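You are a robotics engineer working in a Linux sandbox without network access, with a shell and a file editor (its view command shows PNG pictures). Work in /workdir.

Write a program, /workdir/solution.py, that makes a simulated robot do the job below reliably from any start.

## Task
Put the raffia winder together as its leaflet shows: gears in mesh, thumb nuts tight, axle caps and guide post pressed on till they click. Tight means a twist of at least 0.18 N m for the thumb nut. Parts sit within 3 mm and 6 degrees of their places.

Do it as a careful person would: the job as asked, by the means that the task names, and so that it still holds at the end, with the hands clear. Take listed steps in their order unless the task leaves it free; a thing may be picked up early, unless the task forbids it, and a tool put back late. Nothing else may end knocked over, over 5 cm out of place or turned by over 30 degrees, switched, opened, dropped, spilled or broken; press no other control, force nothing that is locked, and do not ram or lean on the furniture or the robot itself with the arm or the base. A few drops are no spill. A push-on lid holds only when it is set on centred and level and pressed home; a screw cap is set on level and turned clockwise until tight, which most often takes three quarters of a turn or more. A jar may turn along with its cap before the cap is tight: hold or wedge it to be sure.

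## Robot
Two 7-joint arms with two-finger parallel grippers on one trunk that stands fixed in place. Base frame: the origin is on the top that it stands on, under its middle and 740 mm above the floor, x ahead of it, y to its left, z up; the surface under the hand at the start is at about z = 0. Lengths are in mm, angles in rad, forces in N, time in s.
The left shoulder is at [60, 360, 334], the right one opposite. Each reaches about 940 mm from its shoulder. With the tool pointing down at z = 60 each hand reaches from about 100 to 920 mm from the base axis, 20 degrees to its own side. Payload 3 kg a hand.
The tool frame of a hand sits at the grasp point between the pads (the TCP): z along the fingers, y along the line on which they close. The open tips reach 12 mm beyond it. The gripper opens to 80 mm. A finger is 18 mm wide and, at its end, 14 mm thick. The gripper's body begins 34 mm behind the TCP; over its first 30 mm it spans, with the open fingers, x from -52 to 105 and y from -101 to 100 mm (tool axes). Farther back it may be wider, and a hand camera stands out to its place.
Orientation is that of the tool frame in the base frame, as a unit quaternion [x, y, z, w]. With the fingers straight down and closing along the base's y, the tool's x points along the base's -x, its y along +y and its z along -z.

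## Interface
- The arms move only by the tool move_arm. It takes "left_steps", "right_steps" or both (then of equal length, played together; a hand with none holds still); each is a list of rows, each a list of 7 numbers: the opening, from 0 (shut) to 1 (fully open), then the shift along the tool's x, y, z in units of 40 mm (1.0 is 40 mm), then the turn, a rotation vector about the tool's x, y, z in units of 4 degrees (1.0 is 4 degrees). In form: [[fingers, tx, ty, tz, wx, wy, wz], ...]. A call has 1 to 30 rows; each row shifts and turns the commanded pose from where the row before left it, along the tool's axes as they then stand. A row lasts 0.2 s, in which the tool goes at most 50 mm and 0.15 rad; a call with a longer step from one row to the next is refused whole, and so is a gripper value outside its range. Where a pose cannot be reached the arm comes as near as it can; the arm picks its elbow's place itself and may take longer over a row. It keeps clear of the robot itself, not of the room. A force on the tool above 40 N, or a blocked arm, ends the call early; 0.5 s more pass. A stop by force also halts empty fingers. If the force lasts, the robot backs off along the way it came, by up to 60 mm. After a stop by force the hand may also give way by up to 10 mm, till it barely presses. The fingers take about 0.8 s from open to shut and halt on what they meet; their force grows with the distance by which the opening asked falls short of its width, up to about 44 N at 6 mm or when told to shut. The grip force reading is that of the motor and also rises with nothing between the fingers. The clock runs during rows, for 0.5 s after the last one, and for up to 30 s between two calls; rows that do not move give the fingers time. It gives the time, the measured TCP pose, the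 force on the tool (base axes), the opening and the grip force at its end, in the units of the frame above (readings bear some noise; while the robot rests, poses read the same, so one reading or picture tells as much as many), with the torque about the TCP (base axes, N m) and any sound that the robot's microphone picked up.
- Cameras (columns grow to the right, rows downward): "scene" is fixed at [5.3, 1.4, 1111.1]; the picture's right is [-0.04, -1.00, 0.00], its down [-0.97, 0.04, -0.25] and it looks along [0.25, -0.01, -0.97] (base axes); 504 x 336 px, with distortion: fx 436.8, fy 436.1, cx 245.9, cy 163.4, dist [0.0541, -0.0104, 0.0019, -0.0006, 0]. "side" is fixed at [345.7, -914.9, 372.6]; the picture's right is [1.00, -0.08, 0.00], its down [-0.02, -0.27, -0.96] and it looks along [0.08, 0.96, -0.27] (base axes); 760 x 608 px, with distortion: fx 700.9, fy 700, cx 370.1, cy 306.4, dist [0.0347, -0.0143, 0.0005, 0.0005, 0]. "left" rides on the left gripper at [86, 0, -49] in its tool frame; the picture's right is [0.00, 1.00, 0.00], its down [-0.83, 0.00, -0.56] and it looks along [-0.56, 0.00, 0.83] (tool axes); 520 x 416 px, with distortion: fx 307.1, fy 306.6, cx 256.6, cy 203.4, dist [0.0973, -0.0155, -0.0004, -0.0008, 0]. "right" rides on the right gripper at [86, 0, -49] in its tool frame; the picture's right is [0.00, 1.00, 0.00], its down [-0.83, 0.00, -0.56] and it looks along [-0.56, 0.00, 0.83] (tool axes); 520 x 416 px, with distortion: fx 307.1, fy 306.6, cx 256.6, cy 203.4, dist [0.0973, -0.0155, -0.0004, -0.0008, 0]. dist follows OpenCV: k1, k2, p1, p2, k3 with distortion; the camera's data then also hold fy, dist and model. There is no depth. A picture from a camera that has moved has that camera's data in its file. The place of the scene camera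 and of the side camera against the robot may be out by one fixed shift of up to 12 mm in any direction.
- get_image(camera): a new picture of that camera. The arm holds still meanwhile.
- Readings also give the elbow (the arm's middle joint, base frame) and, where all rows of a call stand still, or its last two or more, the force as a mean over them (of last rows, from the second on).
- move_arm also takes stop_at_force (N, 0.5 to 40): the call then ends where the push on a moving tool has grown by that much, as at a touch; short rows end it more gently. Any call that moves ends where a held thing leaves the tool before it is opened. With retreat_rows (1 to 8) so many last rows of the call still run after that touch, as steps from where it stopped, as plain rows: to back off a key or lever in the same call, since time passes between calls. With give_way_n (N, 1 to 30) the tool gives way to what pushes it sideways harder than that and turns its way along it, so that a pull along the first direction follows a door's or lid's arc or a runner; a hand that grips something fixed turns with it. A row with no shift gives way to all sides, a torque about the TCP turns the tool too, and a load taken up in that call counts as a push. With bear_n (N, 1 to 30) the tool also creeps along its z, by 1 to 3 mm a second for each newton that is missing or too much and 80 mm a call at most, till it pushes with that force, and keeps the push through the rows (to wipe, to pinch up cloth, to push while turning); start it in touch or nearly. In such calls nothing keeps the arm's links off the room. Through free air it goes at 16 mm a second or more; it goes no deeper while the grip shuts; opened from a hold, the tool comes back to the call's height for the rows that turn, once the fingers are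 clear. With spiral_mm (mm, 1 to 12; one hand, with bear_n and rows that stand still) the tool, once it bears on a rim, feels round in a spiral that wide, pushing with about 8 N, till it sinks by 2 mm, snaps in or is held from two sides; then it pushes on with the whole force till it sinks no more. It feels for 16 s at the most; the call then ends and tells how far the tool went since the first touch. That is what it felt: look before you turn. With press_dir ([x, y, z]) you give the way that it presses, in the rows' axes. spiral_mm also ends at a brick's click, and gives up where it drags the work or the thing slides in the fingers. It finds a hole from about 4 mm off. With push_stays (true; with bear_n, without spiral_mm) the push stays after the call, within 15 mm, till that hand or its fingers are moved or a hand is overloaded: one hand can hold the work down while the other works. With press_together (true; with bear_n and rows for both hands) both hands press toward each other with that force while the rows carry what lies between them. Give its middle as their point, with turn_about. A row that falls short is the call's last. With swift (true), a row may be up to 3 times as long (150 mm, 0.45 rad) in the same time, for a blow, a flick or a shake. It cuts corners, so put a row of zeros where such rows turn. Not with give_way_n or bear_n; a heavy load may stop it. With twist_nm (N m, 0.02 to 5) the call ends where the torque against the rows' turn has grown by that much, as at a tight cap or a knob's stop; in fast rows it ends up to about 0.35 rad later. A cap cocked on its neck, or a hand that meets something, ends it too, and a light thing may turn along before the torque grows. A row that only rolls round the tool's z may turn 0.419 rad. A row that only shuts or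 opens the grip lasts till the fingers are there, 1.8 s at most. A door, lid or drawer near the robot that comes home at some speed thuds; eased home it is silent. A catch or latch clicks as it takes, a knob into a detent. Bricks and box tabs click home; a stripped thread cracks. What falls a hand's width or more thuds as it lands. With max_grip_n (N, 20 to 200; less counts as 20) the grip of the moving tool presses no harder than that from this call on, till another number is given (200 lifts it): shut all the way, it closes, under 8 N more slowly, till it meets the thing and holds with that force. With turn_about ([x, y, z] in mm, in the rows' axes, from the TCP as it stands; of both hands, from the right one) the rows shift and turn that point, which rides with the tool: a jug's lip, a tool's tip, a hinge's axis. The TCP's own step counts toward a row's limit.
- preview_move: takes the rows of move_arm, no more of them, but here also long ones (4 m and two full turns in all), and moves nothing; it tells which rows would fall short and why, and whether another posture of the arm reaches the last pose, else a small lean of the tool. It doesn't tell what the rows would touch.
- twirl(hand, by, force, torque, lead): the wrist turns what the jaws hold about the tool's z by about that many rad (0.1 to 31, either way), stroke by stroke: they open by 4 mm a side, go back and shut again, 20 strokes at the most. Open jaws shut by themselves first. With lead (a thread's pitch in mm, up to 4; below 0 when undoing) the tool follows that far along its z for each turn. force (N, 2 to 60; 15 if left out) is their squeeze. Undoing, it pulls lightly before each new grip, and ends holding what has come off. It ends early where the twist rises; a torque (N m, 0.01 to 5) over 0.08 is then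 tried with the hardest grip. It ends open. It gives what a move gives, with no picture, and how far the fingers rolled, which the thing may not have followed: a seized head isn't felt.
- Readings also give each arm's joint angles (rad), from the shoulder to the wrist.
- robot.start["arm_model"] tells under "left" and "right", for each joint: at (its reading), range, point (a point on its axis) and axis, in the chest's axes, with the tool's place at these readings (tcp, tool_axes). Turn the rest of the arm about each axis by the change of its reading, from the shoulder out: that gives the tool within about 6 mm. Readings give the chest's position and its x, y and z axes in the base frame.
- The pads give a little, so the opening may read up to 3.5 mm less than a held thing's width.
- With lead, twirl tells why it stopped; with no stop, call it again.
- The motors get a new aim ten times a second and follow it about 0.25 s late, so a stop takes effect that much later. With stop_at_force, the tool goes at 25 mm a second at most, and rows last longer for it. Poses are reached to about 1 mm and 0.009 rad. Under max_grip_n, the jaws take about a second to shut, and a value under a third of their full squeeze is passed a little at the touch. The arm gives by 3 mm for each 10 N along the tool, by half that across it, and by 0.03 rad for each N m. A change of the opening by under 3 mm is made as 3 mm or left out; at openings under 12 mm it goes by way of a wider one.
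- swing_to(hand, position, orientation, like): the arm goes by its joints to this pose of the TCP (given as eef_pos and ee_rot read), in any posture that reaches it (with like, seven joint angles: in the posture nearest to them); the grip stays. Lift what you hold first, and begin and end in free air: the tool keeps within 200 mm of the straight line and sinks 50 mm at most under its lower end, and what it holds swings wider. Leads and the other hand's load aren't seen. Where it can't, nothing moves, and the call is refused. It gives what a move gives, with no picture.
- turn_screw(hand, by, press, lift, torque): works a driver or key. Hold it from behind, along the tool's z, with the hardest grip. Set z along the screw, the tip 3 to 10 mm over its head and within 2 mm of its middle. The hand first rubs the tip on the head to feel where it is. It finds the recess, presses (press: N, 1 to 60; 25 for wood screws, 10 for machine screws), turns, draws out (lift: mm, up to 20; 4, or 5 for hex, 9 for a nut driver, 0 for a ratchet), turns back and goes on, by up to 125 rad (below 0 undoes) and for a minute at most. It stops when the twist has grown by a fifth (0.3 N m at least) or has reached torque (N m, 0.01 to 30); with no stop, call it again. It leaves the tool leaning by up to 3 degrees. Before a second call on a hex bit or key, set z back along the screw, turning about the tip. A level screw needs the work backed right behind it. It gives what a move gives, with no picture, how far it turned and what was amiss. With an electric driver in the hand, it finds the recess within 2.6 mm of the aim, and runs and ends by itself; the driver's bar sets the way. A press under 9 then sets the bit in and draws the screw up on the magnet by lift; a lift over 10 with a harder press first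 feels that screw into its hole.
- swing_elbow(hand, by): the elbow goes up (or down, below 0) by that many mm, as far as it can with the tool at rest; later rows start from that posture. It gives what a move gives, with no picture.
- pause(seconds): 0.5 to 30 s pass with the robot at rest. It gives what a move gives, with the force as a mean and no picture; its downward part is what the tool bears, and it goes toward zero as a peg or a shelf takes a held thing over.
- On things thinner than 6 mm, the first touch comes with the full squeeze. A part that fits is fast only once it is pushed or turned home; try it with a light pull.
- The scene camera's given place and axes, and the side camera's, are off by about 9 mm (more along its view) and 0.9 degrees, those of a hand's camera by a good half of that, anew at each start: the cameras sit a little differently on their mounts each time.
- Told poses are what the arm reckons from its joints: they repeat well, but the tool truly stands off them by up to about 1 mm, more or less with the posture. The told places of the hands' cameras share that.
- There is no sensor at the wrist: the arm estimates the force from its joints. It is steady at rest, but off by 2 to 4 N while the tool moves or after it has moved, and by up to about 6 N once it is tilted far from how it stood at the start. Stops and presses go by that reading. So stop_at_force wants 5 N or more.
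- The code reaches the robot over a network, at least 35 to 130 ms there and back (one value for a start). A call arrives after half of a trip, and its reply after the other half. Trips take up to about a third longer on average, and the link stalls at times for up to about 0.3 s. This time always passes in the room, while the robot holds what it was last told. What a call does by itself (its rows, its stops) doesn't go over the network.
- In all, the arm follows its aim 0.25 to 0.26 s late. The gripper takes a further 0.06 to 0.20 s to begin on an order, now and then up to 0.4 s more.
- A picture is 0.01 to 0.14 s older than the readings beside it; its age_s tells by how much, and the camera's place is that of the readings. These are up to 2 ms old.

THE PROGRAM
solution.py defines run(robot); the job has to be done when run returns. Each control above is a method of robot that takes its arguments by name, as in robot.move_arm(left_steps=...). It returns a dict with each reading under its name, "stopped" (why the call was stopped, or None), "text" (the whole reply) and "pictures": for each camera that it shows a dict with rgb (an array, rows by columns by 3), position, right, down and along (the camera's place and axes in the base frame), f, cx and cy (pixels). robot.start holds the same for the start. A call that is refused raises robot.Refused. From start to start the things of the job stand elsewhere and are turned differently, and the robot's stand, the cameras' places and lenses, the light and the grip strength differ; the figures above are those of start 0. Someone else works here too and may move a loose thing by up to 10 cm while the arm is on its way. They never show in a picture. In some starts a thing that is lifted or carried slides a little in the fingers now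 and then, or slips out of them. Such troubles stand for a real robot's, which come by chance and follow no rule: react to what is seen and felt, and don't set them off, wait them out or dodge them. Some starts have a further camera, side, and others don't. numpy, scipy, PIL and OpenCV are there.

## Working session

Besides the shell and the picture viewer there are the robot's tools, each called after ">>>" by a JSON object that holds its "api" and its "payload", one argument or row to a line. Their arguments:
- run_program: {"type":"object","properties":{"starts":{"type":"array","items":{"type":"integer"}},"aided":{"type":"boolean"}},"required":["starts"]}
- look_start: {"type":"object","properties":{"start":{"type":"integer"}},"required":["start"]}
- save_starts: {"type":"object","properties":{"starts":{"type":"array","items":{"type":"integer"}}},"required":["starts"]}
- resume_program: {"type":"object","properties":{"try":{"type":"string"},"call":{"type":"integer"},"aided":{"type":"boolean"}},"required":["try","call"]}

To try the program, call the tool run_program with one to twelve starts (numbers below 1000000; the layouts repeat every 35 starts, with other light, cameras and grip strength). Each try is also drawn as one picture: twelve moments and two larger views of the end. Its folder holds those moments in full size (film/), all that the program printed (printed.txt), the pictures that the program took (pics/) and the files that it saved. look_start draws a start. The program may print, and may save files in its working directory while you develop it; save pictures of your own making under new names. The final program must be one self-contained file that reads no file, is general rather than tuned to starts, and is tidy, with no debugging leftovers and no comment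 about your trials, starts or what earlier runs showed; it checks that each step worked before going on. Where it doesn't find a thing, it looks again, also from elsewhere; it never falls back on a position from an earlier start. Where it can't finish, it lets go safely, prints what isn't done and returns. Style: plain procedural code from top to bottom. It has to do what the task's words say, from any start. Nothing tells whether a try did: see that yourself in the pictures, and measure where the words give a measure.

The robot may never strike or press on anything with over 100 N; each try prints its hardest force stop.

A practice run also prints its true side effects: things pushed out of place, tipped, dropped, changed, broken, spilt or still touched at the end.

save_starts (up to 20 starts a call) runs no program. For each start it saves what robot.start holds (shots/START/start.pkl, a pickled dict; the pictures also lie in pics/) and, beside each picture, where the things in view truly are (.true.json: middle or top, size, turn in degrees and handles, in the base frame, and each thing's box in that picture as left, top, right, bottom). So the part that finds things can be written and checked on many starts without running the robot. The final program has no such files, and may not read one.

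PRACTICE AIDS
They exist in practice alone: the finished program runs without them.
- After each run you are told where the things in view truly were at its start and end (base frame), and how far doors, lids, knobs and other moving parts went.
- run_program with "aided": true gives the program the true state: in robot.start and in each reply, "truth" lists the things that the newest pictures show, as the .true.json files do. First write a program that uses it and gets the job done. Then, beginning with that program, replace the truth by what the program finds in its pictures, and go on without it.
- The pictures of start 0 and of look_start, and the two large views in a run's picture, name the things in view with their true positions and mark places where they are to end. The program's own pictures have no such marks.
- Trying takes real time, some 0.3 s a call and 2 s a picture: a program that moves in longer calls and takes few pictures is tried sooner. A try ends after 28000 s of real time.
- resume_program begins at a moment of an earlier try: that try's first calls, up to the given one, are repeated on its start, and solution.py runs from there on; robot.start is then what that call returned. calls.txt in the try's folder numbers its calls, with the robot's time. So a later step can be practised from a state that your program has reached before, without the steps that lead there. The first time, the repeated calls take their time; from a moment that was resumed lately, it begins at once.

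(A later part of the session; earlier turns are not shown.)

```bash
cd /workdir; cat src/c_detect.py src/d_motion.py
```

```text
# -------------------------------------------------------------------------------- the loose parts

def likeness(kind, tints):
    """How much each colour is that of the part, from 0 to 1."""
    saturation = np.hypot(tints[..., 0], tints[..., 1])
    if kind in GREYS:
        darkest, lightest = GREYS[kind]
        within = np.minimum(tints[..., 2] - darkest, lightest - tints[..., 2])
        return np.clip(3 - saturation / 0.12, 0, 1) * np.clip(0.5 + within / 0.2, 0, 1)
    hue, least = HUES[kind]
    off = np.abs(wrap(np.degrees(np.arctan2(tints[..., 1], tints[..., 0])) - hue))
    pale = np.clip(3.5 - saturation / 0.14, 0, 1) if kind == 'core' else 1
    return np.clip(2 * saturation / least - 1, 0, 1) * np.clip(2 - off / (12 + 1.2 / least), 0, 1) * pale


def colour_match(view, kind, pose, others):
    _, _, bottom, top, radius = solids(kind, -3.6)[0]
    points = np.vstack([ring(0, 0, z, r)[0] for z, r in
                        ((top, radius - 1.8), ((bottom + top) / 2, radius), (bottom, radius - 1.8))])
    points = placed(pose, points[~behind_shape(kind, points, local(pose, view['camera'][0]))])
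    points = points[in_sight(view, points, others)]
    return likeness(kind, sample(view['tints'], project(view, points)[None])).mean() if len(points) else 0


def table_map(view):
    """The view laid flat on the table: the places of its cells, their edges and colours, and which it shows."""
    eye, axes = view['camera']
    corners = mesh([-0.85, 0.85], [-0.68, 0.68], [1]) @ axes.T
    corners = eye + corners * eye[2] / np.maximum(-corners[:, 2:], 0.6)
    xs, ys = (np.arange(corners[:, i].min(), corners[:, i].max(), CELL) for i in (0, 1))
    tones, known = flatten(view, view['tones'], xs, ys, 0)
    return dict(places=mesh(xs, ys, [0]).reshape(len(xs), len(ys), 3), edges=grain(tones) * known[..., None],
                tints=flatten(view, view['tints'], xs, ys, 0)[0], known=known)


def peaks_of(response, table, least):
    """The places of the table at which a response peaks, the strongest first."""
    peaks = (response == cv2.dilate(response, np.ones((11, 11)))) & (response > least)
    return table['places'][peaks][np.argsort(-response[peaks])]


def on_ray(eye, point, height):
    """The point at a height that the eye sees in the direction of the given one."""
    return eye + (point - eye) * (eye[2] - height) / (eye[2] - point[2])


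def standing_hints(view, table, kind):
    """Poses at which the view shows a circle or a patch of colour that could be the top of a standing part."""
    eye, (_, _, _, top, radius) = view['camera'][0], solids(kind, -2)[0]
    scale = eye[2] / (eye[2] - top)
    if not 1 < scale < 2.5:
        return []
    size = int((radius + 8) * scale / CELL)
    dx, dy = np.mgrid[-size:size + 1, -size:size + 1] * CELL / scale
    out, angle = np.hypot(dx, dy), np.arctan2(dx, dy)
    face = ((out < radius) & (out > 0.8 * radius - 3)).astype(np.float32)
    colour = (likeness(kind, table['tints']) * table['known']).astype(np.float32)
    if 'teeth' in SHAPES[kind]:
        around = ((out > radius + 5) & (out < radius + 8)).astype(np.float32)
        response = cv2.filter2D(colour, -1, face / face.sum() - around / around.sum())
    else:
        radii = [radius] + [mark[3] for mark in SHAPES[kind].get('rings', []) if mark[2] == top]
        rims = sum(np.exp(-((out - r) * scale / CELL) ** 2) for r in radii)
        response = sum(cv2.filter2D(table['edges'][..., i], -1, rims / rims.sum() * wave(2 * angle))
                       for i, wave in enumerate((np.cos, np.sin)))
        response = response * np.minimum(0.3 + cv2.filter2D(colour, -1, face / face.sum()), 1)
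    return [upright(on_ray(eye, place, top) * [1, 1, 0]) for place in peaks_of(response, table, 0.25)[:LOOSE[kind] + 5]]


def level_at(place, things):
    """The height of the table at a place, or of the flat thing that covers it there."""
    return max([0] + [thing['pose'][0][2] + FLAT_TOPS[thing['kind']] for thing in things
                      if thing['kind'] in FLAT_TOPS and not beside(thing['kind'], thing['pose'], place)])


def fallen_hints(view, table, kind, others):
    """Poses, on the table or on a flat thing, at which the view shows a spot of a part's size and colour."""
    size = max(radius_of(kind), height_of(kind) / 2) / CELL
    colour = likeness(kind, table['tints']) * table['known']
    spots = np.dstack([colour, np.linalg.norm(table['edges'], axis=2)]).astype(np.float32)
    inner, outer = (cv2.GaussianBlur(spots, (0, 0), size * spread) for spread in (0.7, 1.8))
    levels = {0} | {thing['pose'][0][2] + FLAT_TOPS[thing['kind']] for thing in others if thing['kind'] in FLAT_TOPS}
    for peak in peaks_of((inner - outer).sum(2) * inner.prod(2) ** 0.5, table, 0.02):
        for level in levels:
            place = on_ray(view['camera'][0], peak, level + height_of(kind) / 2)
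            if level_at(place, others) == level:
                yield upright([*place[:2], level])


def yaw_trials(kind):
    if 'period' not in SHAPES[kind]:
        return [0]
    return np.arange(0, SHAPES[kind]['period'], 90 / SHAPES[kind].get('teeth', 12))


def best_fit(view, kind, poses, others, reach):
    """A part's best pose near one of the given ones, and how sure the view makes it, from 0 to about 0.8."""
    steps = np.linspace(-reach, reach, 7 if np.linalg.norm(view['camera'][0] - poses[0][0]) > 65 * reach else 13)
    pose, _ = max((search_pose([view], kind, pose, mesh(steps, steps, [0]), others=others) for pose in poses),
                  key=lambda found: found[1])
    pose, match = fit_pose([view], kind, pose, np.array([3, 3, 0.2, 0, 0, 5 * (len(poses) > 1)]), others)
    share = edges_in(view, kind, pose, others)[2]
    colour = colour_match(view, kind, pose, others)
    bonus = 0.1 + 1.2 / SHAPES[kind]['teeth'] if 'teeth' in SHAPES[kind] else 0
    return pose, (match + bonus) * min(1, 0.25 + 1.25 * colour) * min(1, share / 0.8)


def examine(view, kind, pose, others):
    """A part's best pose near the given one, and its score.

    Once a part of its kind has fallen, all attitudes are tried; the one that accounts for most edges counts.
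    """
    if kind not in state['fallen']:
        return best_fit(view, kind, [(pose[0], pose[1] @ turn(z=yaw)) for yaw in yaw_trials(kind)], others, 4)
    level, found = bottom_of(kind, pose), []
    for tilt in (0, *SHAPES[kind]['lies']):
        height = middle_of(kind, resting(kind, level * UP, turn(y=tilt)))[2]
        place = np.append(on_ray(view['camera'][0], middle_of(kind, pose), height)[:2], level)
        yaws = range(0, 360, 10) if tilt % 180 else yaw_trials(kind)
        poses = [resting(kind, place, turn(z=yaw) @ turn(y=tilt)) for yaw in yaws]
        found.append(best_fit(view, kind, poses, others, 3 + radius_of(kind) / 3))
    return max(found, key=lambda fit: (fit[1] - 0.3) * len(edges_in(view, kind, fit[0], others)[0]) ** 0.7)


def explained(thing, other):
    """Whether the other thing takes up this thing's room, hid its middle when it was seen, or was taken for it."""
    kind, pose = thing['kind'], thing['pose']
    middle = placed(pose, [[0, 0, solids(kind)[0][3] - 1]]) if lean_of(kind, pose) < 10 else middle_of(kind, pose)[None]
    if other['kind'] in LOOSE and beside(other['kind'], other['pose'], middle)[0] < radius_of(kind) - 7 \
            and abs(bottom_of(other['kind'], other['pose']) - bottom_of(kind, pose)) < 8:
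        return True
    if other['kind'] == kind:
        middle += 60 * unit(middle - thing['eye'])
    return other['kind'] != 'leaflet' and behind_shape(other['kind'], local(other['pose'], middle),
                                                       local(other['pose'], thing['eye']), 2)[0]


def merit(thing):
    """Ranks rival sightings: clear, large and near ones come first."""
    return thing['score'] + radius_of(thing['kind']) / 60 - np.linalg.norm(thing['eye'] - thing['pose'][0]) / 1500


def without_rivals(things):
    kept = []
    for thing in sorted(things, key=merit, reverse=True):
        if not any(explained(thing, other) for other in kept):
            kept.append(thing)
    return kept


def sightings(view, kinds, others):
    """The parts of these kinds that a view may show, apart from the other things."""
    table, found = table_map(view), []
    for kind in kinds:
        poses = standing_hints(view, table, kind)
        if kind in state['fallen']:
            poses += fallen_hints(view, table, kind, others)
        things = (dict(kind=kind, pose=pose, eye=view['camera'][0]) for pose in poses)
        things = (thing for thing in things if colour_match(view, kind, thing['pose'], others) > 0.25
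                  and not any(explained(thing, other) for other in others))
        for thing in itertools.islice(things, 24):
            thing['pose'], thing['score'] = examine(view, kind, thing['pose'], others)
            found += [thing] * bool(thing['score'] > DOUBTFUL)
    return found


def find_guard(view, near):
    """The guard's best pose round a place, level or not, and its outline's match."""
    blurred, shifts = softened(view, 2), mesh(range(-120, 121, 5), range(-120, 121, 5), [0])
    found = [search_pose([blurred], 'guard', upright(near + level * UP), shifts, range(yaw, yaw + 30, 3))
             for level in (5, 45) for yaw in range(0, 180, 30)]
    poses = [(pose[0], pose[1] @ turn(z=yaw)) for pose, _ in found for yaw in (0, 180)]
    freedom, reaches = np.array([9, 9, 25, 12, 12, 3]), (9, 9, 7, 7, 5, 5, 4, 3, 2, 2)
    return max((fit_pose([view], 'guard', pose, freedom, reaches=reaches) for pose in poses), key=lambda fit: fit[1])


def fixtures(kit, leaflet):
    """The things that stand still: the kit's base and holders, the leaflet, and the robot's feet."""
    things = [('base', kit), ('stand', compose(kit, upright(POST_STAND))), ('leaflet', leaflet),
              ('wall', compose(kit, upright(WALL))), ('mast', upright([0, 0, 0]))]
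    things += [('rest', compose(kit, upright([GUARD_REST[0], y, 0]))) for y in (-75, 75)]
    things += [('pedestal', upright([*SHOULDER[hand][:2], 0], 0)) for hand in HANDS]
    return [dict(kind=kind, pose=pose) for kind, pose in things]



# ------------------------------------------------------------------------------- room for the arm

def other_hand(hand):
    return HANDS[1 - HANDS.index(hand)]


def tool_axes(yaw, tilt=0, roll=0):
    """The fingers point down; a positive tilt lifts the camera, and a roll lifts one finger."""
    return turn(z=yaw) @ turn(x=roll) @ turn(y=tilt) * [-1, 1, -1]


def to_polar(hand, tool):
    """Bearing and distance from the shoulder, height, and the tool's yaw from that bearing, tilt and roll."""
    out = tool[0] - SHOULDER[hand]
    bearing = np.degrees(np.arctan2(out[1], out[0]))
    yaw, roll, tilt = Rotation.from_matrix(tool[1] * [-1, 1, -1]).as_euler('ZXY', degrees=True)
    middle = WRIST_MIDDLE * SIDE[hand]
    return np.array([bearing, np.hypot(*out[:2]), tool[0][2], wrap(yaw - bearing - middle) + middle, tilt, roll])


def from_polar(hand, polar):
    bearing, distance, height, yaw, tilt, roll = polar
    return SHOULDER[hand] * [1, 1, 0] + turn(z=bearing) @ [distance, 0, height], tool_axes(bearing + yaw, tilt, roll)


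def forearm(hand, tool):
    """Points from the wrist to the raised elbow, and the wrist's distance from the shoulder."""
    flange = placed(tool, [0, 0, -207])
    wrist = flange + 88 * tool[1] @ unit(local((flange, tool[1]), SHOULDER[hand]) * [1, 1, 0])
    span, along = np.linalg.norm(wrist - SHOULDER[hand]), unit(wrist - SHOULDER[hand])
    foot = (327 ** 2 - 393 ** 2 + span ** 2) / (2 * span)
    elbow = SHOULDER[hand] + foot * along + np.sqrt(max(327 ** 2 - foot ** 2, 0)) * unit(UP - along * along[2])
    return np.vstack([flange, wrist + np.outer([0, 0.2, 0.4, 0.7, 1], elbow - wrist)]), span


def exertion(hand, tool):
    """How much a pose takes of the arm's reach outward and inward, and of the forearm's turn; 1 is all."""
    points, span = forearm(hand, tool)
    arm = turn(z=np.degrees(np.arctan2(*(points[1] - SHOULDER[hand])[1::-1])))
    (out, _, up), (ahead, aside, down) = (points[1] - points[-1]) @ arm, tool[1][:, 2] @ arm
    bend = np.arctan2(-down, ahead) - np.arctan2(-up, out) - 0.1
    return np.array([span / SPANS[1], SPANS[0] / span, np.arctan2(abs(aside), np.sin(min(bend, 1.5))) / 1.15])


def strain(hand, tool):
    """How awkward a pose is for the arm; infinite where it is out of reach."""
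    yaw = to_polar(hand, tool)[3]
    crowding = 230 / np.linalg.norm((tool[0] - SHOULDER[other_hand(hand)])[:2])
    hunch = 224 / np.linalg.norm((placed(tool, [0, 0, -125]) - SHOULDER[hand])[:2])
    limits = np.array([abs(yaw - WRIST_MIDDLE * SIDE[hand]) / WRIST_RANGE, crowding, hunch, *exertion(hand, tool)])
    return (yaw / 250) ** 2 + limits ** [8, 8, 40, 8, 16, 2] @ [1, 1, 4, 2, 3, 2] if limits.max() < 1 else np.inf


@functools.cache
def surface(kind):
    """Points spread over a thing, in its own frame."""
    if kind == 'wall':
        return mesh([0], range(-1000, 1001, 40), range(20, 701, 40))
    if kind == 'leaflet':
        front = np.outer(np.linspace(0, 306, 30), LEAFLET_SLOPE)
        profile = np.vstack([front, line(front[-1], [215, 0, 0], 10)[0]])
        return (profile[:, None] + mesh([0], np.linspace(-209, 209, 31), [2])).reshape(-1, 3)
    points = []
    for x, y, bottom, top, radius in solids(kind):
        step = max(8, radius / 2.5)
        points += [ring(x, y, z, radius, int(8 + radius / 2))[0] for z in np.arange(top, bottom, -1.5 * step)]
        points += [ring(x, y, top, r, int(4 + r / 2))[0] for r in np.arange(radius - step, 0, -step)]
    points += [ring(*mark, 8)[0] for mark in SHAPES[kind].get('rings', [])]
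    points += [[[0, y, top]] for y, (_, top) in PINS.items() if kind == 'base']
    for _, top, half_x, half_y in SHAPES[kind].get('blocks', []):
        points.append(mesh(*[np.linspace(-half, half, int(2 + half / 5)) for half in (half_x, half_y)], [top]))
    return np.vstack(points)


def cloud_of(things):
    """The points of all the things, and the number of the thing that each belongs to."""
    clouds = [placed(thing['pose'], surface(thing['kind'])) for thing in things]
    return np.vstack(clouds), np.repeat(np.arange(len(clouds)), [len(cloud) for cloud in clouds])


def box_gaps(points, boxes):
    """How far each point lies from the nearest of the boxes."""
    x, y, z = points.T[..., None]
    beyond = np.array([np.maximum(boxes[:, 0] - x, x - boxes[:, 1]), np.maximum(boxes[:, 2] - y, y - boxes[:, 3]),
                       np.maximum(z - boxes[:, 4], -200 - z)])
    return np.sqrt((np.maximum(beyond, 0) ** 2).sum(0).min(1))


def hand_boxes(opening):
    fingers = FINGER_BOXES + np.array([0, 0, 1, 1, 0]) * opening / 2
    return np.vstack([BODY_BOXES, fingers, fingers[:, [0, 1, 3, 2, 4]] * [1, 1, -1, -1, 1]])


def lowest_corner(tool, boxes):
    return placed(tool, np.stack([boxes[:, [i, j, 4]] for i in (0, 1) for j in (2, 3)]))[..., 2].min()


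def gaps(hand, tool, opening, cloud, below=1, load=None):
    """How far the arm and its load stay from each thing, and last from the table.

    Whatever lies more than `below` under the fingertips and the load doesn't count.
    """
    (points, owners), boxes = cloud, hand_boxes(opening)
    carried = load and compose(tool, load['grip'])
    bottom = bottom_of(load['kind'], carried) if load else np.inf
    lowest = min(lowest_corner(tool, boxes), bottom)
    near = (points[:, 2] > lowest - below) & (np.abs(points - placed(tool, [0, 0, -90])).max(1) < 190)
    found = box_gaps(local(tool, points[near]), boxes)
    if load:
        under = np.maximum(bottom - points[near, 2], 0)
        found = np.minimum(found, np.hypot(beside(load['kind'], carried, points[near]), under))
    result = np.full(owners[-1] + 2, 99.0)
    np.minimum.at(result, owners[near], found)
    high = (points[:, 2] > 110) & (np.abs(points[:, :2] - SHOULDER[hand][:2]).max(1) > 80)
    np.minimum.at(result, owners[high], cdist(points[high], forearm(hand, tool)[0]).min(1) - 68)
    result[-1] = lowest_corner(tool, BODY_BOXES)
    return result


def pose_cost(hand, tool, opening, cloud):
    """How awkward and how cramped a pose is; infinite where it won't do."""
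    cost = strain(hand, tool)
    if cost == np.inf:
        return cost
    room = gaps(hand, tool, opening, cloud)
    return cost + (30 / room ** 2).sum() if room.min() > 0.5 else np.inf


def leg_between(hand, first, last):
    """Closely spaced poses on an arc round the shoulder."""
    bearing, outward, rise, yaw, tilt, roll = last - first
    length = np.linalg.norm([np.radians(bearing) * max(first[1], last[1]), outward, rise])
    count = int(np.ceil(max(length / 23, np.linalg.norm([bearing + yaw, tilt, roll]) / 4) - 0.02))
    return [from_polar(hand, first + (last - first) * (i + 1) / count) for i in range(count)]


def routes(hand, start, goal, opening, cloud, load):
    """Clear ways from one pose up, across and down to another, the lowest first.

    The way up and down is plumb or leans with the tool. The way across may keep nearer to the shoulder,
    and on the nearest such way, which passes the mast, the tool hangs straight.
    """
    hanging = start[0][2] - bottom_of(load['kind'], compose(start, load['grip'])) if load else 0
    floor = 65 + max(TIPS + 5, hanging)
    heights = sorted({max(height, floor, start[0][2], goal[0][2]) for height in (0, 130, 170, 210, 260, 320, 400)})
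    for margin, lean, height, near in itertools.product((15, 4, 2), (0, 0.7), heights, (None, 430, 340, 260)):
        ways = [(end, (1 - lean) * UP - lean * end[1][:, 2]) for end in (start, goal)]
        ends = [to_polar(hand, shifted(end, way * (height - end[0][2]) / way[2])) for end, way in ways]
        detour = [np.array([end[0], near, height, *end[3:] * (near > 300)]) for end in ends if near]
        corners = [to_polar(hand, start), ends[0], *detour, ends[1], to_polar(hand, goal)]
        legs = [leg_between(hand, a, b) for a, b in zip(corners, corners[1:])]
        checks = [(pose, 2) for pose in legs[0] + legs[-1]] + [(pose, margin) for leg in legs[1:-1] for pose in leg]
        if all((exertion(hand, pose) < [1.01, 1.03, 1.1]).all() for pose, _ in checks) and all(
                gaps(hand, pose, opening, cloud, room, load).min() > room for pose, room in checks):
            yield [pose for leg in legs for pose in leg[::-2][::-1] + leg[-1:]] + [goal]


# ----------------------------------------------------------------------------------------- moving

def call(control, **arguments):
    """Calls one of the robot's controls and keeps the readings."""
    reply = getattr(state['robot'], control)(**arguments)
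    state['reading'] = {**state['reading'], **reply}
    state['clicked'] |= any(sound in str(reply.get('heard')) for sound in ('snap', 'click'))
    return reply


def tool_pose(hand):
    reading = state['reading']
    return np.array(reading[hand + '_eef_pos'], float), Rotation.from_quat(reading[hand + '_ee_rot']).as_matrix()


def grip_width(hand):
    return state['reading'][hand + '_grip_width']


def all_things(*without):
    return [thing for thing in state['fixed'] + state['fitted'] + state['loose']
            if not any(thing is other for other in without)]


def rows_along(hand, poses, step):
    """The rows that lead from the tool's pose through the poses, at most `step` long each."""
    rows, start = [], tool_pose(hand)
    for end in poses:
        shift, spin = end[0] - start[0], turn_vector(start[1].T @ end[1])
        count = int(max(np.linalg.norm(shift), np.linalg.norm(spin) / 0.175) / step) + 1
        for i in range(count):
            axes = start[1] @ turn(*spin * i / count)
            rows.append([state['opening'][hand] / 80, *(shift @ axes / count / 40), *(spin / count / 4)])
        start = end
    return np.array(rows).tolist()


def move(hand, poses, step=48, rest=0, **options):
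    """Moves the tool through the poses and rests for some rows; gives the last reply."""
    rows = rows_along(hand, poses, step) + [[state['opening'][hand] / 80, 0, 0, 0, 0, 0, 0]] * rest
    for first in range(0, len(rows), 30):
        reply = call('move_arm', **{hand + '_steps': rows[first:first + 30]}, **options)
        if reply['stopped']:
            break
    load = state['load'][hand]
    if load and (grip_width(hand) < load['width'] / 2 or 'left the tool' in str(reply['stopped'])):
        state['load'][hand] = None
        note_fall(load['kind'], tool_pose(hand)[0])
        raise Slip(f'the {load["kind"]} slipped from the fingers')
    return reply


def note_fall(kind, place):
    """Notes that a part lies near a place in an unknown attitude, and is to be looked for next."""
    state['last seen'][kind] = place * [1, 1, 0]
    state['fallen'].add(kind)
    state['to find'].add(kind)


def set_opening(hand, opening, **options):
    state['opening'][hand] = opening
    move(hand, [], rest=1, **options)


def travel(hand, goal, opening=None):
    """Takes the tool to a pose in free air by a clear way; tells whether it got there."""
    width = max(grip_width(hand), opening or 0)
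    ways = routes(hand, tool_pose(hand), goal, width, cloud_of(all_things()), state['load'][hand])
    for poses in itertools.islice(ways, 4):
        outline_rows = rows_along(hand, poses[::-1 - len(poses) // 26][::-1], 1000)
        if 'every row is in reach' in call('preview_move', **{hand + '_steps': outline_rows})['text']:
            state['opening'][hand] = state['opening'][hand] if opening is None else opening
            state['parked'][hand] = False
            if move(hand, poses, rest=1)['stopped']:
                raise Trouble(f'the {hand} arm was stopped on its way')
            if np.linalg.norm(forearm(hand, goal)[0][-1] - state['reading'][hand + '_elbow']) > 90:
                call('swing_elbow', hand=hand, by=300)
            return np.linalg.norm(tool_pose(hand)[0] - goal[0]) < 5
    return False


def settle(hand, goal):
    """Takes out what is left between the tool's pose and the goal."""
    for _ in range(2):
        position, axes = tool_pose(hand)
        if np.linalg.norm((goal[0] - position)[:2]) > 0.8 or np.linalg.norm(turn_vector(axes.T @ goal[1])) > 0.4:
            move(hand, [goal], step=15, rest=1)


def park(hand, busy=None):
    """Takes an arm well clear of the work and of the place where the other one is to be busy."""
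    def clear(tool):
        return busy is None or np.linalg.norm((tool[0] - busy)[:2]) > 270

    if state['parked'][hand] and clear(tool_pose(hand)):
        return
    goals = [from_polar(hand, [SIDE[hand] * bearing, distance, height, 0, 0, 0])
             for bearing in (55, 35, 15, -5, -25, -135) for distance, height in ((400, 330), (340, 420), (270, 330))]
    for goal in sorted(goals, key=clear, reverse=True):
        if gaps(hand, goal, 80, cloud_of(all_things())).min() > 45 and travel(hand, goal):
            state['parked'][hand] = True
            return


def look(hand):
    """A new view from a hand's camera."""
    view = make_view(call('get_image', camera=hand)['pictures'][hand], opening=grip_width(hand))
    view.update(hand=hand, tool=compose(view['told'], inverse(state['mount'][hand])))
    return corrected(view, state['fix'][hand])


def viewpoint(target, distance, yaw, tilt=0):
    """The tool pose from which the hand's camera has the target in the middle of its picture."""
    axes = tool_axes(yaw, tilt)
    return target - axes @ (CAMERA_PLACE + distance * CAMERA_LOOK), axes


def look_from(hand, poses):
    """A view from the first of the poses that the hand gets to, or None."""
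    cloud = cloud_of(all_things())
    for pose in poses:
        if strain(hand, pose) < np.inf and gaps(hand, pose, 80, cloud, 15).min() > 15:
            park(other_hand(hand), pose[0])
            if travel(hand, pose):
                return look(hand)
    return None
```

```bash
cd /workdir; cat src/e_map.py
```

```text
# ------------------------------------------------------------------------ keeping track of things

def loose(kind):
    """The loose parts of a kind that are known, the surest first and no more than there can be."""
    fitted = sum(part['kind'] == kind for part in state['fitted'])
    parts = sorted((part for part in state['loose'] if part['kind'] == kind), key=lambda part: -part['score'])
    return parts[:LOOSE.get(kind, 1) - fitted]


def missing(kind):
    held = [load for load in state['load'].values() if load]
    return LOOSE.get(kind, 1) - len(loose(kind)) - sum(part['kind'] == kind for part in state['fitted'] + held)


def forget(part):
    for name in ('loose', 'fitted'):
        state[name] = [other for other in state[name] if other is not part]
    state['last seen'][part['kind']] = part['pose'][0] * [1, 1, 0]


def on_free_table(place):
    """Whether a place lies in the kit's part of the table, and not under the base, the guard or the stand."""
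    x, y, _ = local(state['kit']['right'], place)
    covers = [thing for thing in all_things() if thing['kind'] in ('base', 'guard', 'stand')]
    return -400 < x < WALL[0] and abs(y) < 580 and not level_at(place, covers)


def take_in(view):
    """Brings the list of loose parts up to date with a view."""
    eye = view['camera'][0]
    if missing('guard'):
        pose, score = find_guard(view, state['last seen']['guard'])
        state['loose'] += [dict(kind='guard', pose=pose, score=score)] * bool(score > SURE)
    for part in [part for part in state['loose'] if part['kind'] in LOOSE]:
        others = all_things(part)
        if edges_in(view, part['kind'], part['pose'], others)[2] > 0.8:
            pose, score = examine(view, part['kind'], part['pose'], others)
            nearer = np.linalg.norm(eye - pose[0]) < max(230, np.linalg.norm(part['eye'] - pose[0]))
            still_there = part['score'] > SURE and np.linalg.norm(pose[0] - part['pose'][0]) < 2
            if nearer and score < DOUBTFUL - 0.15 * still_there:
                forget(part)
            elif nearer or score > part['score']:
                part.update(pose=pose, score=max(score, part['score'] * still_there), eye=eye)
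    parts = [part for part in state['loose'] if part['kind'] in LOOSE]
    for thing in sightings(view, [kind for kind in LOOSE if loose(kind) or missing(kind)], all_things(*parts)):
        kind, pose = thing['kind'], thing['pose']
        if (bottom_of(kind, pose) > 3 or on_free_table(middle_of(kind, pose))) and not any(
                part['kind'] == kind and explained(thing, part) for part in parts):
            parts.append(thing)
    state['loose'] = [part for part in state['loose'] if part['kind'] not in LOOSE] + without_rivals(parts)
    state['loose'] = [part for part in state['loose']
                      if part['score'] > SURE + 0.1 or any(part is other for other in loose(part['kind']))]


def view_of(target, distance, yaws=(0, 40, -40, 80, -80), tilts=(28, 42, 12, 55)):
    """A view of a place on the table, by whichever hand gets there."""
    for hand in sorted(HANDS, key=lambda hand: np.linalg.norm(target - SHOULDER[hand])):
        bearing = to_polar(hand, upright(target))[0]
        view = look_from(hand, [viewpoint(target, distance, bearing + yaw, tilt) for yaw in yaws for tilt in tilts])
        if view:
            return view
    return None


def search_for(kinds):
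    """Looks closely at doubtful parts, round where missing ones were last seen, and then all over the table."""
    last = [state['last seen'][kind] for kind in kinds if missing(kind) and kind in state['last seen']]
    grid = placed(state['kit']['right'], mesh([-260, -30, 220], [-420, -210, 0, 210, 420], [0]))
    places = last + sorted(grid, key=lambda place: np.linalg.norm(place - last[0]) if last else place[1])
    looked_at = []
    while True:
        doubtful = [part for kind in kinds for part in loose(kind)
                    if part['score'] < SURE and all(part is not other for other in looked_at)]
        if doubtful:
            looked_at.append(doubtful[0])
            view = view_of(doubtful[0]['pose'][0], 200)
        elif places and any(missing(kind) for kind in kinds):
            view = view_of(places.pop(0), 300)
        else:
            return
        if view:
            take_in(view)


def set_kit(kit, leaflet):
    state['kit'] = dict.fromkeys(HANDS, kit)
    state['fixed'] = fixtures(kit, leaflet)
    state['loose'] = [dict(kind=kind, pose=compose(kit, upright(place)), score=1)
                      for kind, place in (('guard', GUARD_REST), ('post', POST_STAND))]


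def survey():
    """Finds the base and the leaflet, calibrates the hand cameras and lists the loose parts."""
    kit, _ = find_base([make_view(state['robot'].start['pictures']['scene'])], [380, 0], 400, range(-88, 90, 4))
    set_kit(kit, compose(kit, upright([150, 0, 0])))
    places = placed(kit, [[170, 340, 0], [-150, 370, 0], [-130, 130, 0], [-130, -130, 0], [-150, -370, 0], [170, -340, 0]])
    views = [view for view in (view_of(place, 390) for place in places) if view]
    kit, match = find_base(views, kit[0], 60, yaw_of(kit[1]) + np.arange(-6, 7))
    if match < 0.4:
        raise Trouble('the base is not to be seen')
    set_kit(kit, find_leaflet(views, kit))
    kits = {}
    for hand in HANDS[::-1]:
        state['fix'][hand], kits[hand], close = calibrate_hand(hand, kit)
        views += close
    views = [corrected(view, state['fix'][view['hand']]) for view in views]
    set_kit(kits['right'], find_leaflet(views, kits['right']))
    state['kit'] = kits
    for view in views:
        take_in(view)
    search_for(list(LOOSE))


def calibrate_hand(hand, kit):
    """Looks at the base from several sides; gives the camera's fix, the kit's pose and the views."""
    views = []
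    for yaw, along in ((-90, 0), (-45, -40), (0, -110), (0, 110), (45, 40), (90, 0)):
        poses = [viewpoint(placed(kit, [0, y, 30]), distance, yaw_of(kit[1]) + yaw, tilt)
                 for y in (along, along + 70 * SIDE[hand], along - 70 * SIDE[hand])
                 for distance, tilt in ((235, 0), (260, 12))]
        views.append(look_from(hand, poses))
    views = [view for view in views if view]
    fix, kit, match = calibrate(views, kit) if len(views) >= 3 else (None, None, 0)
    if match < 0.4:
        raise Trouble(f'the {hand} camera does not make out the base')
    return fix, kit, views
```

```bash
cd /workdir; cat src/f_parts.py
```

```text
# ------------------------------------------------------------------------------- handling one part

def standing(part):
    return lean_of(part['kind'], part['pose']) < 10 or part['kind'] == 'guard'


def hold_of(part):
    """The width at which a part is gripped, and where the fingertips go. A fallen one is held at its widest."""
    kind, pose = part['kind'], part['pose']
    if standing(part):
        return SHAPES[kind]['hold'][0], pose[0] + SHAPES[kind]['hold'][1] * UP
    _, _, bottom, top, radius = solids(kind)[0]
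    middle = placed(pose, [0, 0, (bottom + top) / 2])
    return 2 * radius, middle - UP * min(8, middle[2] - bottom_of(kind, pose) - 1.7)


def load_of(part, tool):
    """A part as the fingers hold it from this pose: its grip, how far they shift it, and how wide they open."""
    position, axes = compose(inverse(tool), part['pose'])
    width, tips = hold_of(part)
    shift = local(tool, tips)[1]
    return dict(kind=part['kind'], grip=(position - [0, shift, 0], axes), width=width, shift=abs(shift),
                opening=min(width + 12 + 2 * abs(shift), 80), standing=standing(part))


def guard_grips(pose):
    """Tool poses across the guard, with costs. Near the leaflet they are off its middle and rolled away."""
    lifting = mesh((5, 2.5, 0, -1), (0, 4), (0, 4, 8), range(-42, 43, 7), (90, -90))
    sliding = mesh([-0.5], (4, 8), [14], (-100, -42, -28, 28, 42, 100), (90, -90))
    for depth, roll, off, along, yaw in np.vstack([lifting, sliding]):
        sunk = depth + (22 + off / 2) * np.sin(np.radians(roll))
        tool = compose(pose, ([-off, along, TIPS - sunk], turn(y=-roll) @ tool_axes(yaw)))
        if lowest_corner(tool, hand_boxes(min(56 + 2 * off, 80))) > 0.5:
            firmness = abs(along) / 50 if off > ONLY_SLID else (along / 40) ** 2 + (5 - depth) ** 2 / 6
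            yield tool, firmness + roll / 4 + off / 8


def grips_of(part, tilts):
    """Tool poses from which a part can be gripped, with costs. A fallen one needs scope for tilting the tool."""
    kind, pose = part['kind'], part['pose']
    if kind == 'guard':
        yield from guard_grips(pose)
        return
    tips, axis = hold_of(part)[1], pose[1][:, 2]
    yaws = range(0, 360, 15) if abs(axis[2]) > 0.98 else np.degrees(np.arctan2(axis[1], axis[0])) + np.array([0, 180])
    for (tilt, off), yaw in itertools.product([(tilt, 0) for tilt in tilts] + [(0, -4), (0, 4), (tilts[-1], 4)], yaws):
        axes, middle = tool_axes(yaw, tilt), np.array([off - 5 * np.sin(np.radians(tilt)), 0, 8])
        lowest = min(axes[2] @ ([x, 0, TIPS] - middle) for x in (-9, 9))
        left = min(lean_of(kind, (tips, tool_axes(0, end) @ axes.T @ pose[1])) for end in (-28, 55))
        cost = (tilt / 22) ** 2 if standing(part) else (left - max(lean_of(kind, pose) - 85, 0)) / 5
        yield (tips - lowest * UP - axes @ middle, axes), cost + abs(off) / 4


def backed_off(tool, distance=60):
    return shifted(tool, distance * unit(UP - tool[1][:, 2]))


def tool_at(seat, grip, lowest=0):
    """The tool's pose for a part on its seat, or above that if the tool may go no lower."""
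    tool = compose(seat, inverse(grip))
    return shifted(tool, UP * max(0, lowest - tool[0][2]))


def hover(seat, grip, job):
    """The tool's pose for a part that hangs above its seat, clear of the pin."""
    return compose(shifted(seat, UP * (job['tip'] + 14 - seat[0][2])), inverse(grip))


def seat_options(hand, load, job, cloud, known):
    """The job's seats that a load reaches, with their costs, the cheapest first."""
    options, opening = [], min(load['width'] + 8, 80)
    for seat in job['seats']:
        tool = tool_at(seat, load['grip'], job['lowest'])
        key = hand, *np.round(tool[0]), *np.round(tool[1].flat, 2)
        if key not in known:
            above = hover(seat, load['grip'], job)
            target, eye = local(state['kit'][hand], placed(above, [[0, 0, 0], CAMERA_PLACE]))
            known[key] = pose_cost(hand, tool, opening, cloud) + strain(hand, above) / 4
            known[key] += 2 * behind_shape('base', target[None], eye, 8)[0]
            known[key] += sum(pose_cost(hand, (tool[0], turn(z=swing) @ tool[1]), opening + 4, cloud) / 4
                              for swing in job.get('swing', ()))
        options.append((known[key], seat))
    return sorted((option for option in options if option[0] < np.inf), key=lambda option: option[0])


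def grip_options(part, tilts, without=()):
    """The hands and tool poses that can take a part, with their costs, the cheapest first."""
    cloud, options = cloud_of(all_things(*without)), []
    for tool, cost in grips_of(part, tilts):
        for hand in HANDS:
            tried = any(hand == other and np.linalg.norm(pose[0] - tool[0]) < 12
                        and np.linalg.norm(turn_vector(pose[1].T @ tool[1])) < 7 for other, pose in state['no good'])
            if not tried and strain(hand, backed_off(tool)) < np.inf:
                options.append((cost + pose_cost(hand, tool, load_of(part, tool)['opening'], cloud), hand, tool))
    return sorted((option for option in options if option[0] < np.inf), key=lambda option: option[0])


def direct_plan(part, job, without=()):
    """The cost, hand and tool pose of the best grip that takes a part straight to its seat."""
    cloud, known, best = cloud_of(all_things(part, *without)), {}, (np.inf, None, None)
    for cost, hand, tool in grip_options(part, job['tilts'], without) if standing(part) else ():
        cost += 0.4 * state['parked'][hand]
        if cost < best[0]:
            seats = seat_options(hand, load_of(part, tool), job, cloud, known)
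            if seats and cost + seats[0][0] < best[0]:
                best = cost + seats[0][0], hand, tool
    return best


def look_closely(part, view, tool):
    """Measures a part anew from nearby; gives the tool pose that follows it, or None if it lies otherwise."""
    kind, before, tips = part['kind'], part['pose'], hold_of(part)[1]
    take_in(view)
    if kind not in LOOSE:
        others, free = all_things(part), 3 * (kind in state['fallen'])
        pose, _ = search_pose([view], kind, before, mesh(range(-4, 5), range(-4, 5), [0]), range(-2, 3), others)
        part['pose'], match = fit_pose([view], kind, pose, np.array([2, 2, 0.2 + free, free, free, 1]), others)
        if match < 0.2:
            forget(part)
            note_fall(kind, before[0])
    agreement = before[1][:, 2] @ part['pose'][1][:, 2]
    if all(other is not part for other in state['loose']) or (
            abs(agreement) if kind in EITHER_WAY_UP else agreement) < np.cos(np.radians(6)):
        return None
    if kind == 'guard':
        return compose(part['pose'], compose(inverse(before), tool))
    return shifted(tool, hold_of(part)[1] - tips)


def note_miss(part, hand, tool):
    """Notes a grip that has failed. What cannot be gripped three times over is taken for something else."""
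    state['no good'].append((hand, tool))
    part['misses'] = part.get('misses', 0) + 1
    if part['misses'] == 3 and part['kind'] in LOOSE:
        forget(part)
        state['fixed'].append(part)


def pick_up(part, hand, tool):
    """Looks at a part from nearby, grips it and lifts it; tells whether it is in the hand.

    A part that the fingers have to shift far is only slid to where the next grip can be a firm one.
    """
    load = load_of(part, tool)
    park(other_hand(hand), tool[0])
    if not travel(hand, backed_off(tool), load['opening']):
        state['no good'].append((hand, tool))
        return False
    tool = look_closely(part, look(hand), tool)
    if not tool or pose_cost(hand, tool, load['opening'], cloud_of(all_things())) == np.inf:
        return False
    touched = move(hand, [backed_off(tool, 40), tool], step=5, rest=1, stop_at_force=10)['stopped']
    if np.linalg.norm(tool_pose(hand)[0] - tool[0]) < (2.5 if touched else 5):
        set_opening(hand, 0, max_grip_n=20 if part['kind'] in SOFT or load['shift'] > ONLY_SLID else 200)
    if not -5 < grip_width(hand) - load['width'] < 2:
        note_miss(part, hand, tool)
    elif load['shift'] > ONLY_SLID:
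        part['pose'] = shifted(part['pose'], (compose(tool, load['grip'])[0] - part['pose'][0]) * [1, 1, 0])
    else:
        forget(part)
        state['load'][hand] = load_of(part, tool_pose(hand))
    if not state['load'][hand]:
        set_opening(hand, min(load['opening'], load['width'] + 12))
    move(hand, [backed_off(tool)], step=20)
    return bool(state['load'][hand])


def check_grip(hand, view):
    """Looks how the held part sits, and whether it has slid or swung in the fingers; gives its outline's match."""
    load, tool = state['load'][hand], view['tool']
    kind, frame = load['kind'], turn(z=to_polar(hand, tool)[[0, 3]].sum())
    yaws = np.arange(-12, 12.1, 1.5) if 'teeth' in SHAPES[kind] else [0]
    along, spin = 3 if kind == 'guard' else 0.8, 3 * ('period' in SHAPES[kind])
    shifts = mesh(np.linspace(-along, along, 9), [0], [0]) @ frame.T
    pose, _ = search_pose([view], kind, compose(tool, load['grip']), shifts, yaws)
    kept = fit_pose([view], kind, pose, np.array([along, 0.1, 0.3, 0, 0.1, spin]), frame=frame)
    swings = [compose((np.array([0, 0, 6]), turn(y=swing)), shifted(compose(inverse(tool), pose), [0, 0, -6]))
              for swing in np.arange(-10, 10.1, 2)]
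    shifts = mesh(range(-3, 4), [0], np.arange(-9, 1.1, 0.5)) @ frame.T
    slid = max((search_pose([view], kind, compose(tool, grip), shifts) for grip in swings), key=lambda found: found[1])
    slid = fit_pose([view], kind, slid[0], np.array([1, 0.1, 1, 0.5, 2, spin]), frame=frame)
    pose, match = slid if slid[1] > kept[1] + 0.12 else kept
    if match > 0.25:
        load['grip'] = compose(inverse(tool), pose)
    return match


def let_go(hand):
    """Opens the fingers; gives the part as it is left."""
    load = state['load'][hand]
    part = dict(kind=load['kind'], pose=compose(tool_pose(hand), load['grip']), score=1, eye=tool_pose(hand)[0])
    state['load'][hand] = None
    set_opening(hand, min(load['width'] + 8, 80))
    return part


def rise(hand, clear_of):
    """Lifts the fingers well above the given height."""
    tool = tool_pose(hand)
    move(hand, [shifted(tool, UP * max(45, clear_of + 30 - tool[0][2]))], step=20, rest=1)


def spot_job(load, spot, cloud):
    """The job of leaving a part on a place of the table, turned any way that leaves room round it.

    A fallen part is tilted toward upright with the tool, as far as the hand clears the table with a small drop.
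    """
    kind, options = load['kind'], []
    for axes in [tool_axes(0, tilt) @ load['grip'][1] for tilt in END_TILTS]:
        seat = resting(kind, spot, axes)
        drop = max(0, 3.5 - lowest_corner(tool_at(seat, load['grip']), hand_boxes(0)))
        options.append((lean_of(kind, seat) + drop ** 2 / 8, axes, drop))
    _, axes, drop = (0, np.eye(3), 0) if load['standing'] else min(options, key=lambda option: option[0])
    seats = [shifted(resting(kind, spot, turn(z=yaw) @ axes), drop * UP) for yaw in range(0, 360, 15)]
    return dict(seats=[seat for seat in seats if beside(kind, seat, cloud[0]).min() > 20], spot=spot, lowest=0,
                tip=16 + seats[0][0][2])


def best_spots(part, hand, load, toward, cost_after):
    """The cost of leaving a part on the free place that best suits what is to come, and the best few such jobs."""
    cloud = cloud_of(all_things(part))
    spots = mesh(range(120, 561, 20), range(-500, 501, 20), [0])
    room = cdist(spots[:, :2], cloud[0][:, :2]).min(1) + 1
    cramped = (70 / room) ** 2 * (1 if load['standing'] else 4)
    detour = cdist(spots, [part['pose'][0], toward]).sum(1) / 250
    options = []
    for i in np.argsort(detour + cramped):
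        if len(options) < 12 and room[i] > 40 and on_free_table(spots[i]) and all(
                np.linalg.norm(spots[i] - job['spot']) > 55 for _, job in options):
            job = spot_job(load, spots[i], cloud)
            for cost, seat in seat_options(hand, load, job, cloud, {})[:1]:
                cost += cost_after(dict(part, pose=upright(spots[i], yaw_of(seat[1]))))
                options.append((cost + detour[i] / 2 + cramped[i] / 2 * (not load['standing']), job))
    options.sort(key=lambda option: option[0])
    return options[0][0] if options else np.inf, [job for _, job in options[:4]]


def set_down(hand, jobs):
    """Leaves the held part on the first free place that it gets to, or else right below; tells which it was."""
    load, cloud = state['load'][hand], cloud_of(all_things())
    options = ((seat, job) for job in jobs for _, seat in seat_options(hand, load, job, cloud, {})[:2])
    seat = next((seat for seat, job in options if travel(hand, hover(seat, load['grip'], job))), None)
    if seat and load['standing']:
        check_grip(hand, look(hand))
    tool = tool_pose(hand)
    lowest = tool_at(seat, load['grip'])[0][2] - 2 if seat else TIPS
    move(hand, [shifted(tool, UP * (lowest - tool[0][2]))], step=4, stop_at_force=7)
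    part = let_go(hand)
    if seat and load['standing'] and lean_of(load['kind'], part['pose']) < 15:
        state['loose'].append(dict(part, pose=upright(part['pose'][0] * [1, 1, 0], yaw_of(part['pose'][1]))))
    else:
        note_fall(load['kind'], tool[0])
    rise(hand, part['pose'][0][2] + height_of(load['kind']))
    return bool(seat)


def aside_plan(part, toward, cost_after):
    """The cost, hand, tool pose and jobs of the best way to stand a part elsewhere on the table."""
    options, best = grip_options(part, ALL_TILTS), (np.inf, None, None, None)
    for hand in HANDS:
        for cost, _, tool in [option for option in options if option[1] == hand][:1 if standing(part) else 3]:
            if cost + 3 < best[0]:
                spot_cost, jobs = best_spots(part, hand, load_of(part, tool), toward, cost_after)
                best = min(best, (cost + spot_cost, hand, tool, jobs), key=lambda plan: plan[0])
    return best


def clear_away(part, place):
    """The plan that takes a part well away from a place."""
    return aside_plan(part, part['pose'][0], lambda left: (90 / (beside(left['kind'], left['pose'], place) + 1)) ** 4)


def next_move(kind, job):
    """The part to pick up next for a job, the hand, its pose, and the jobs of setting it down on the way, if any.

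    A part that lies on the work comes first. One that no grip takes straight to its seat goes by way of the
    table, and one that is hemmed in is freed. If none is to be seen, it may lie under the guard.
    """
    parts = [part for part in loose(kind) if bottom_of(kind, part['pose']) > 8] or loose(kind)
    plans = [(*direct_plan(part, job), None, part) for part in parts] + [(np.inf, None, None, None, None)]
    for part in parts:
        if min(plan[0] for plan in plans) > GOOD_PLAN:
            plan = aside_plan(part, job['seats'][0][0], lambda left: direct_plan(left, job, [part])[0])
            plans.append((*plan, part))
    for part, other in itertools.product(parts, state['loose']):
        if min(plan[0] for plan in plans) > 2 * GOOD_PLAN and other is not part and other['kind'] != 'post' and \
                beside(other['kind'], other['pose'], part['pose'][0]) < 110:
            for freed, _, _ in grip_options(part, ALL_TILTS, [other])[:1]:
                cost, *plan = clear_away(other, part['pose'][0])
                plans.append((cost + freed + (3 if standing(part) else 12), *plan, other))
    for guard in [guard for guard in loose('guard') if guard['pose'][0][2] > 8 and not parts]:
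        state['last seen'][kind] = guard['pose'][0] * [1, 1, 0]
        plans.append((*clear_away(guard, guard['pose'][0]), guard))
    cost, hand, tool, aside, part = min(plans, key=lambda plan: plan[0])
    if cost == np.inf:
        raise Trouble(f'the {kind} cannot be gripped' if parts else f'no {kind} is to be seen')
    return part, hand, tool, aside


def fetch(kind, job):
    """Gets a part into a hand, in a grip that suits its seat; gives the hand."""
    searched = False
    for _ in range(30):
        while state['to find']:
            search_for([state['to find'].pop()])
        if not searched and not any(part['score'] > SURE for part in loose(kind)):
            search_for([kind])
        part, hand, tool, aside = next_move(kind, job)
        searched = part['kind'] != kind
        if pick_up(part, hand, tool):
            if not aside:
                return hand
            if not set_down(hand, aside):
                state['no good'].append((hand, tool))
            searched = False
    raise Trouble(f'the {kind} does not stay in the fingers')
```

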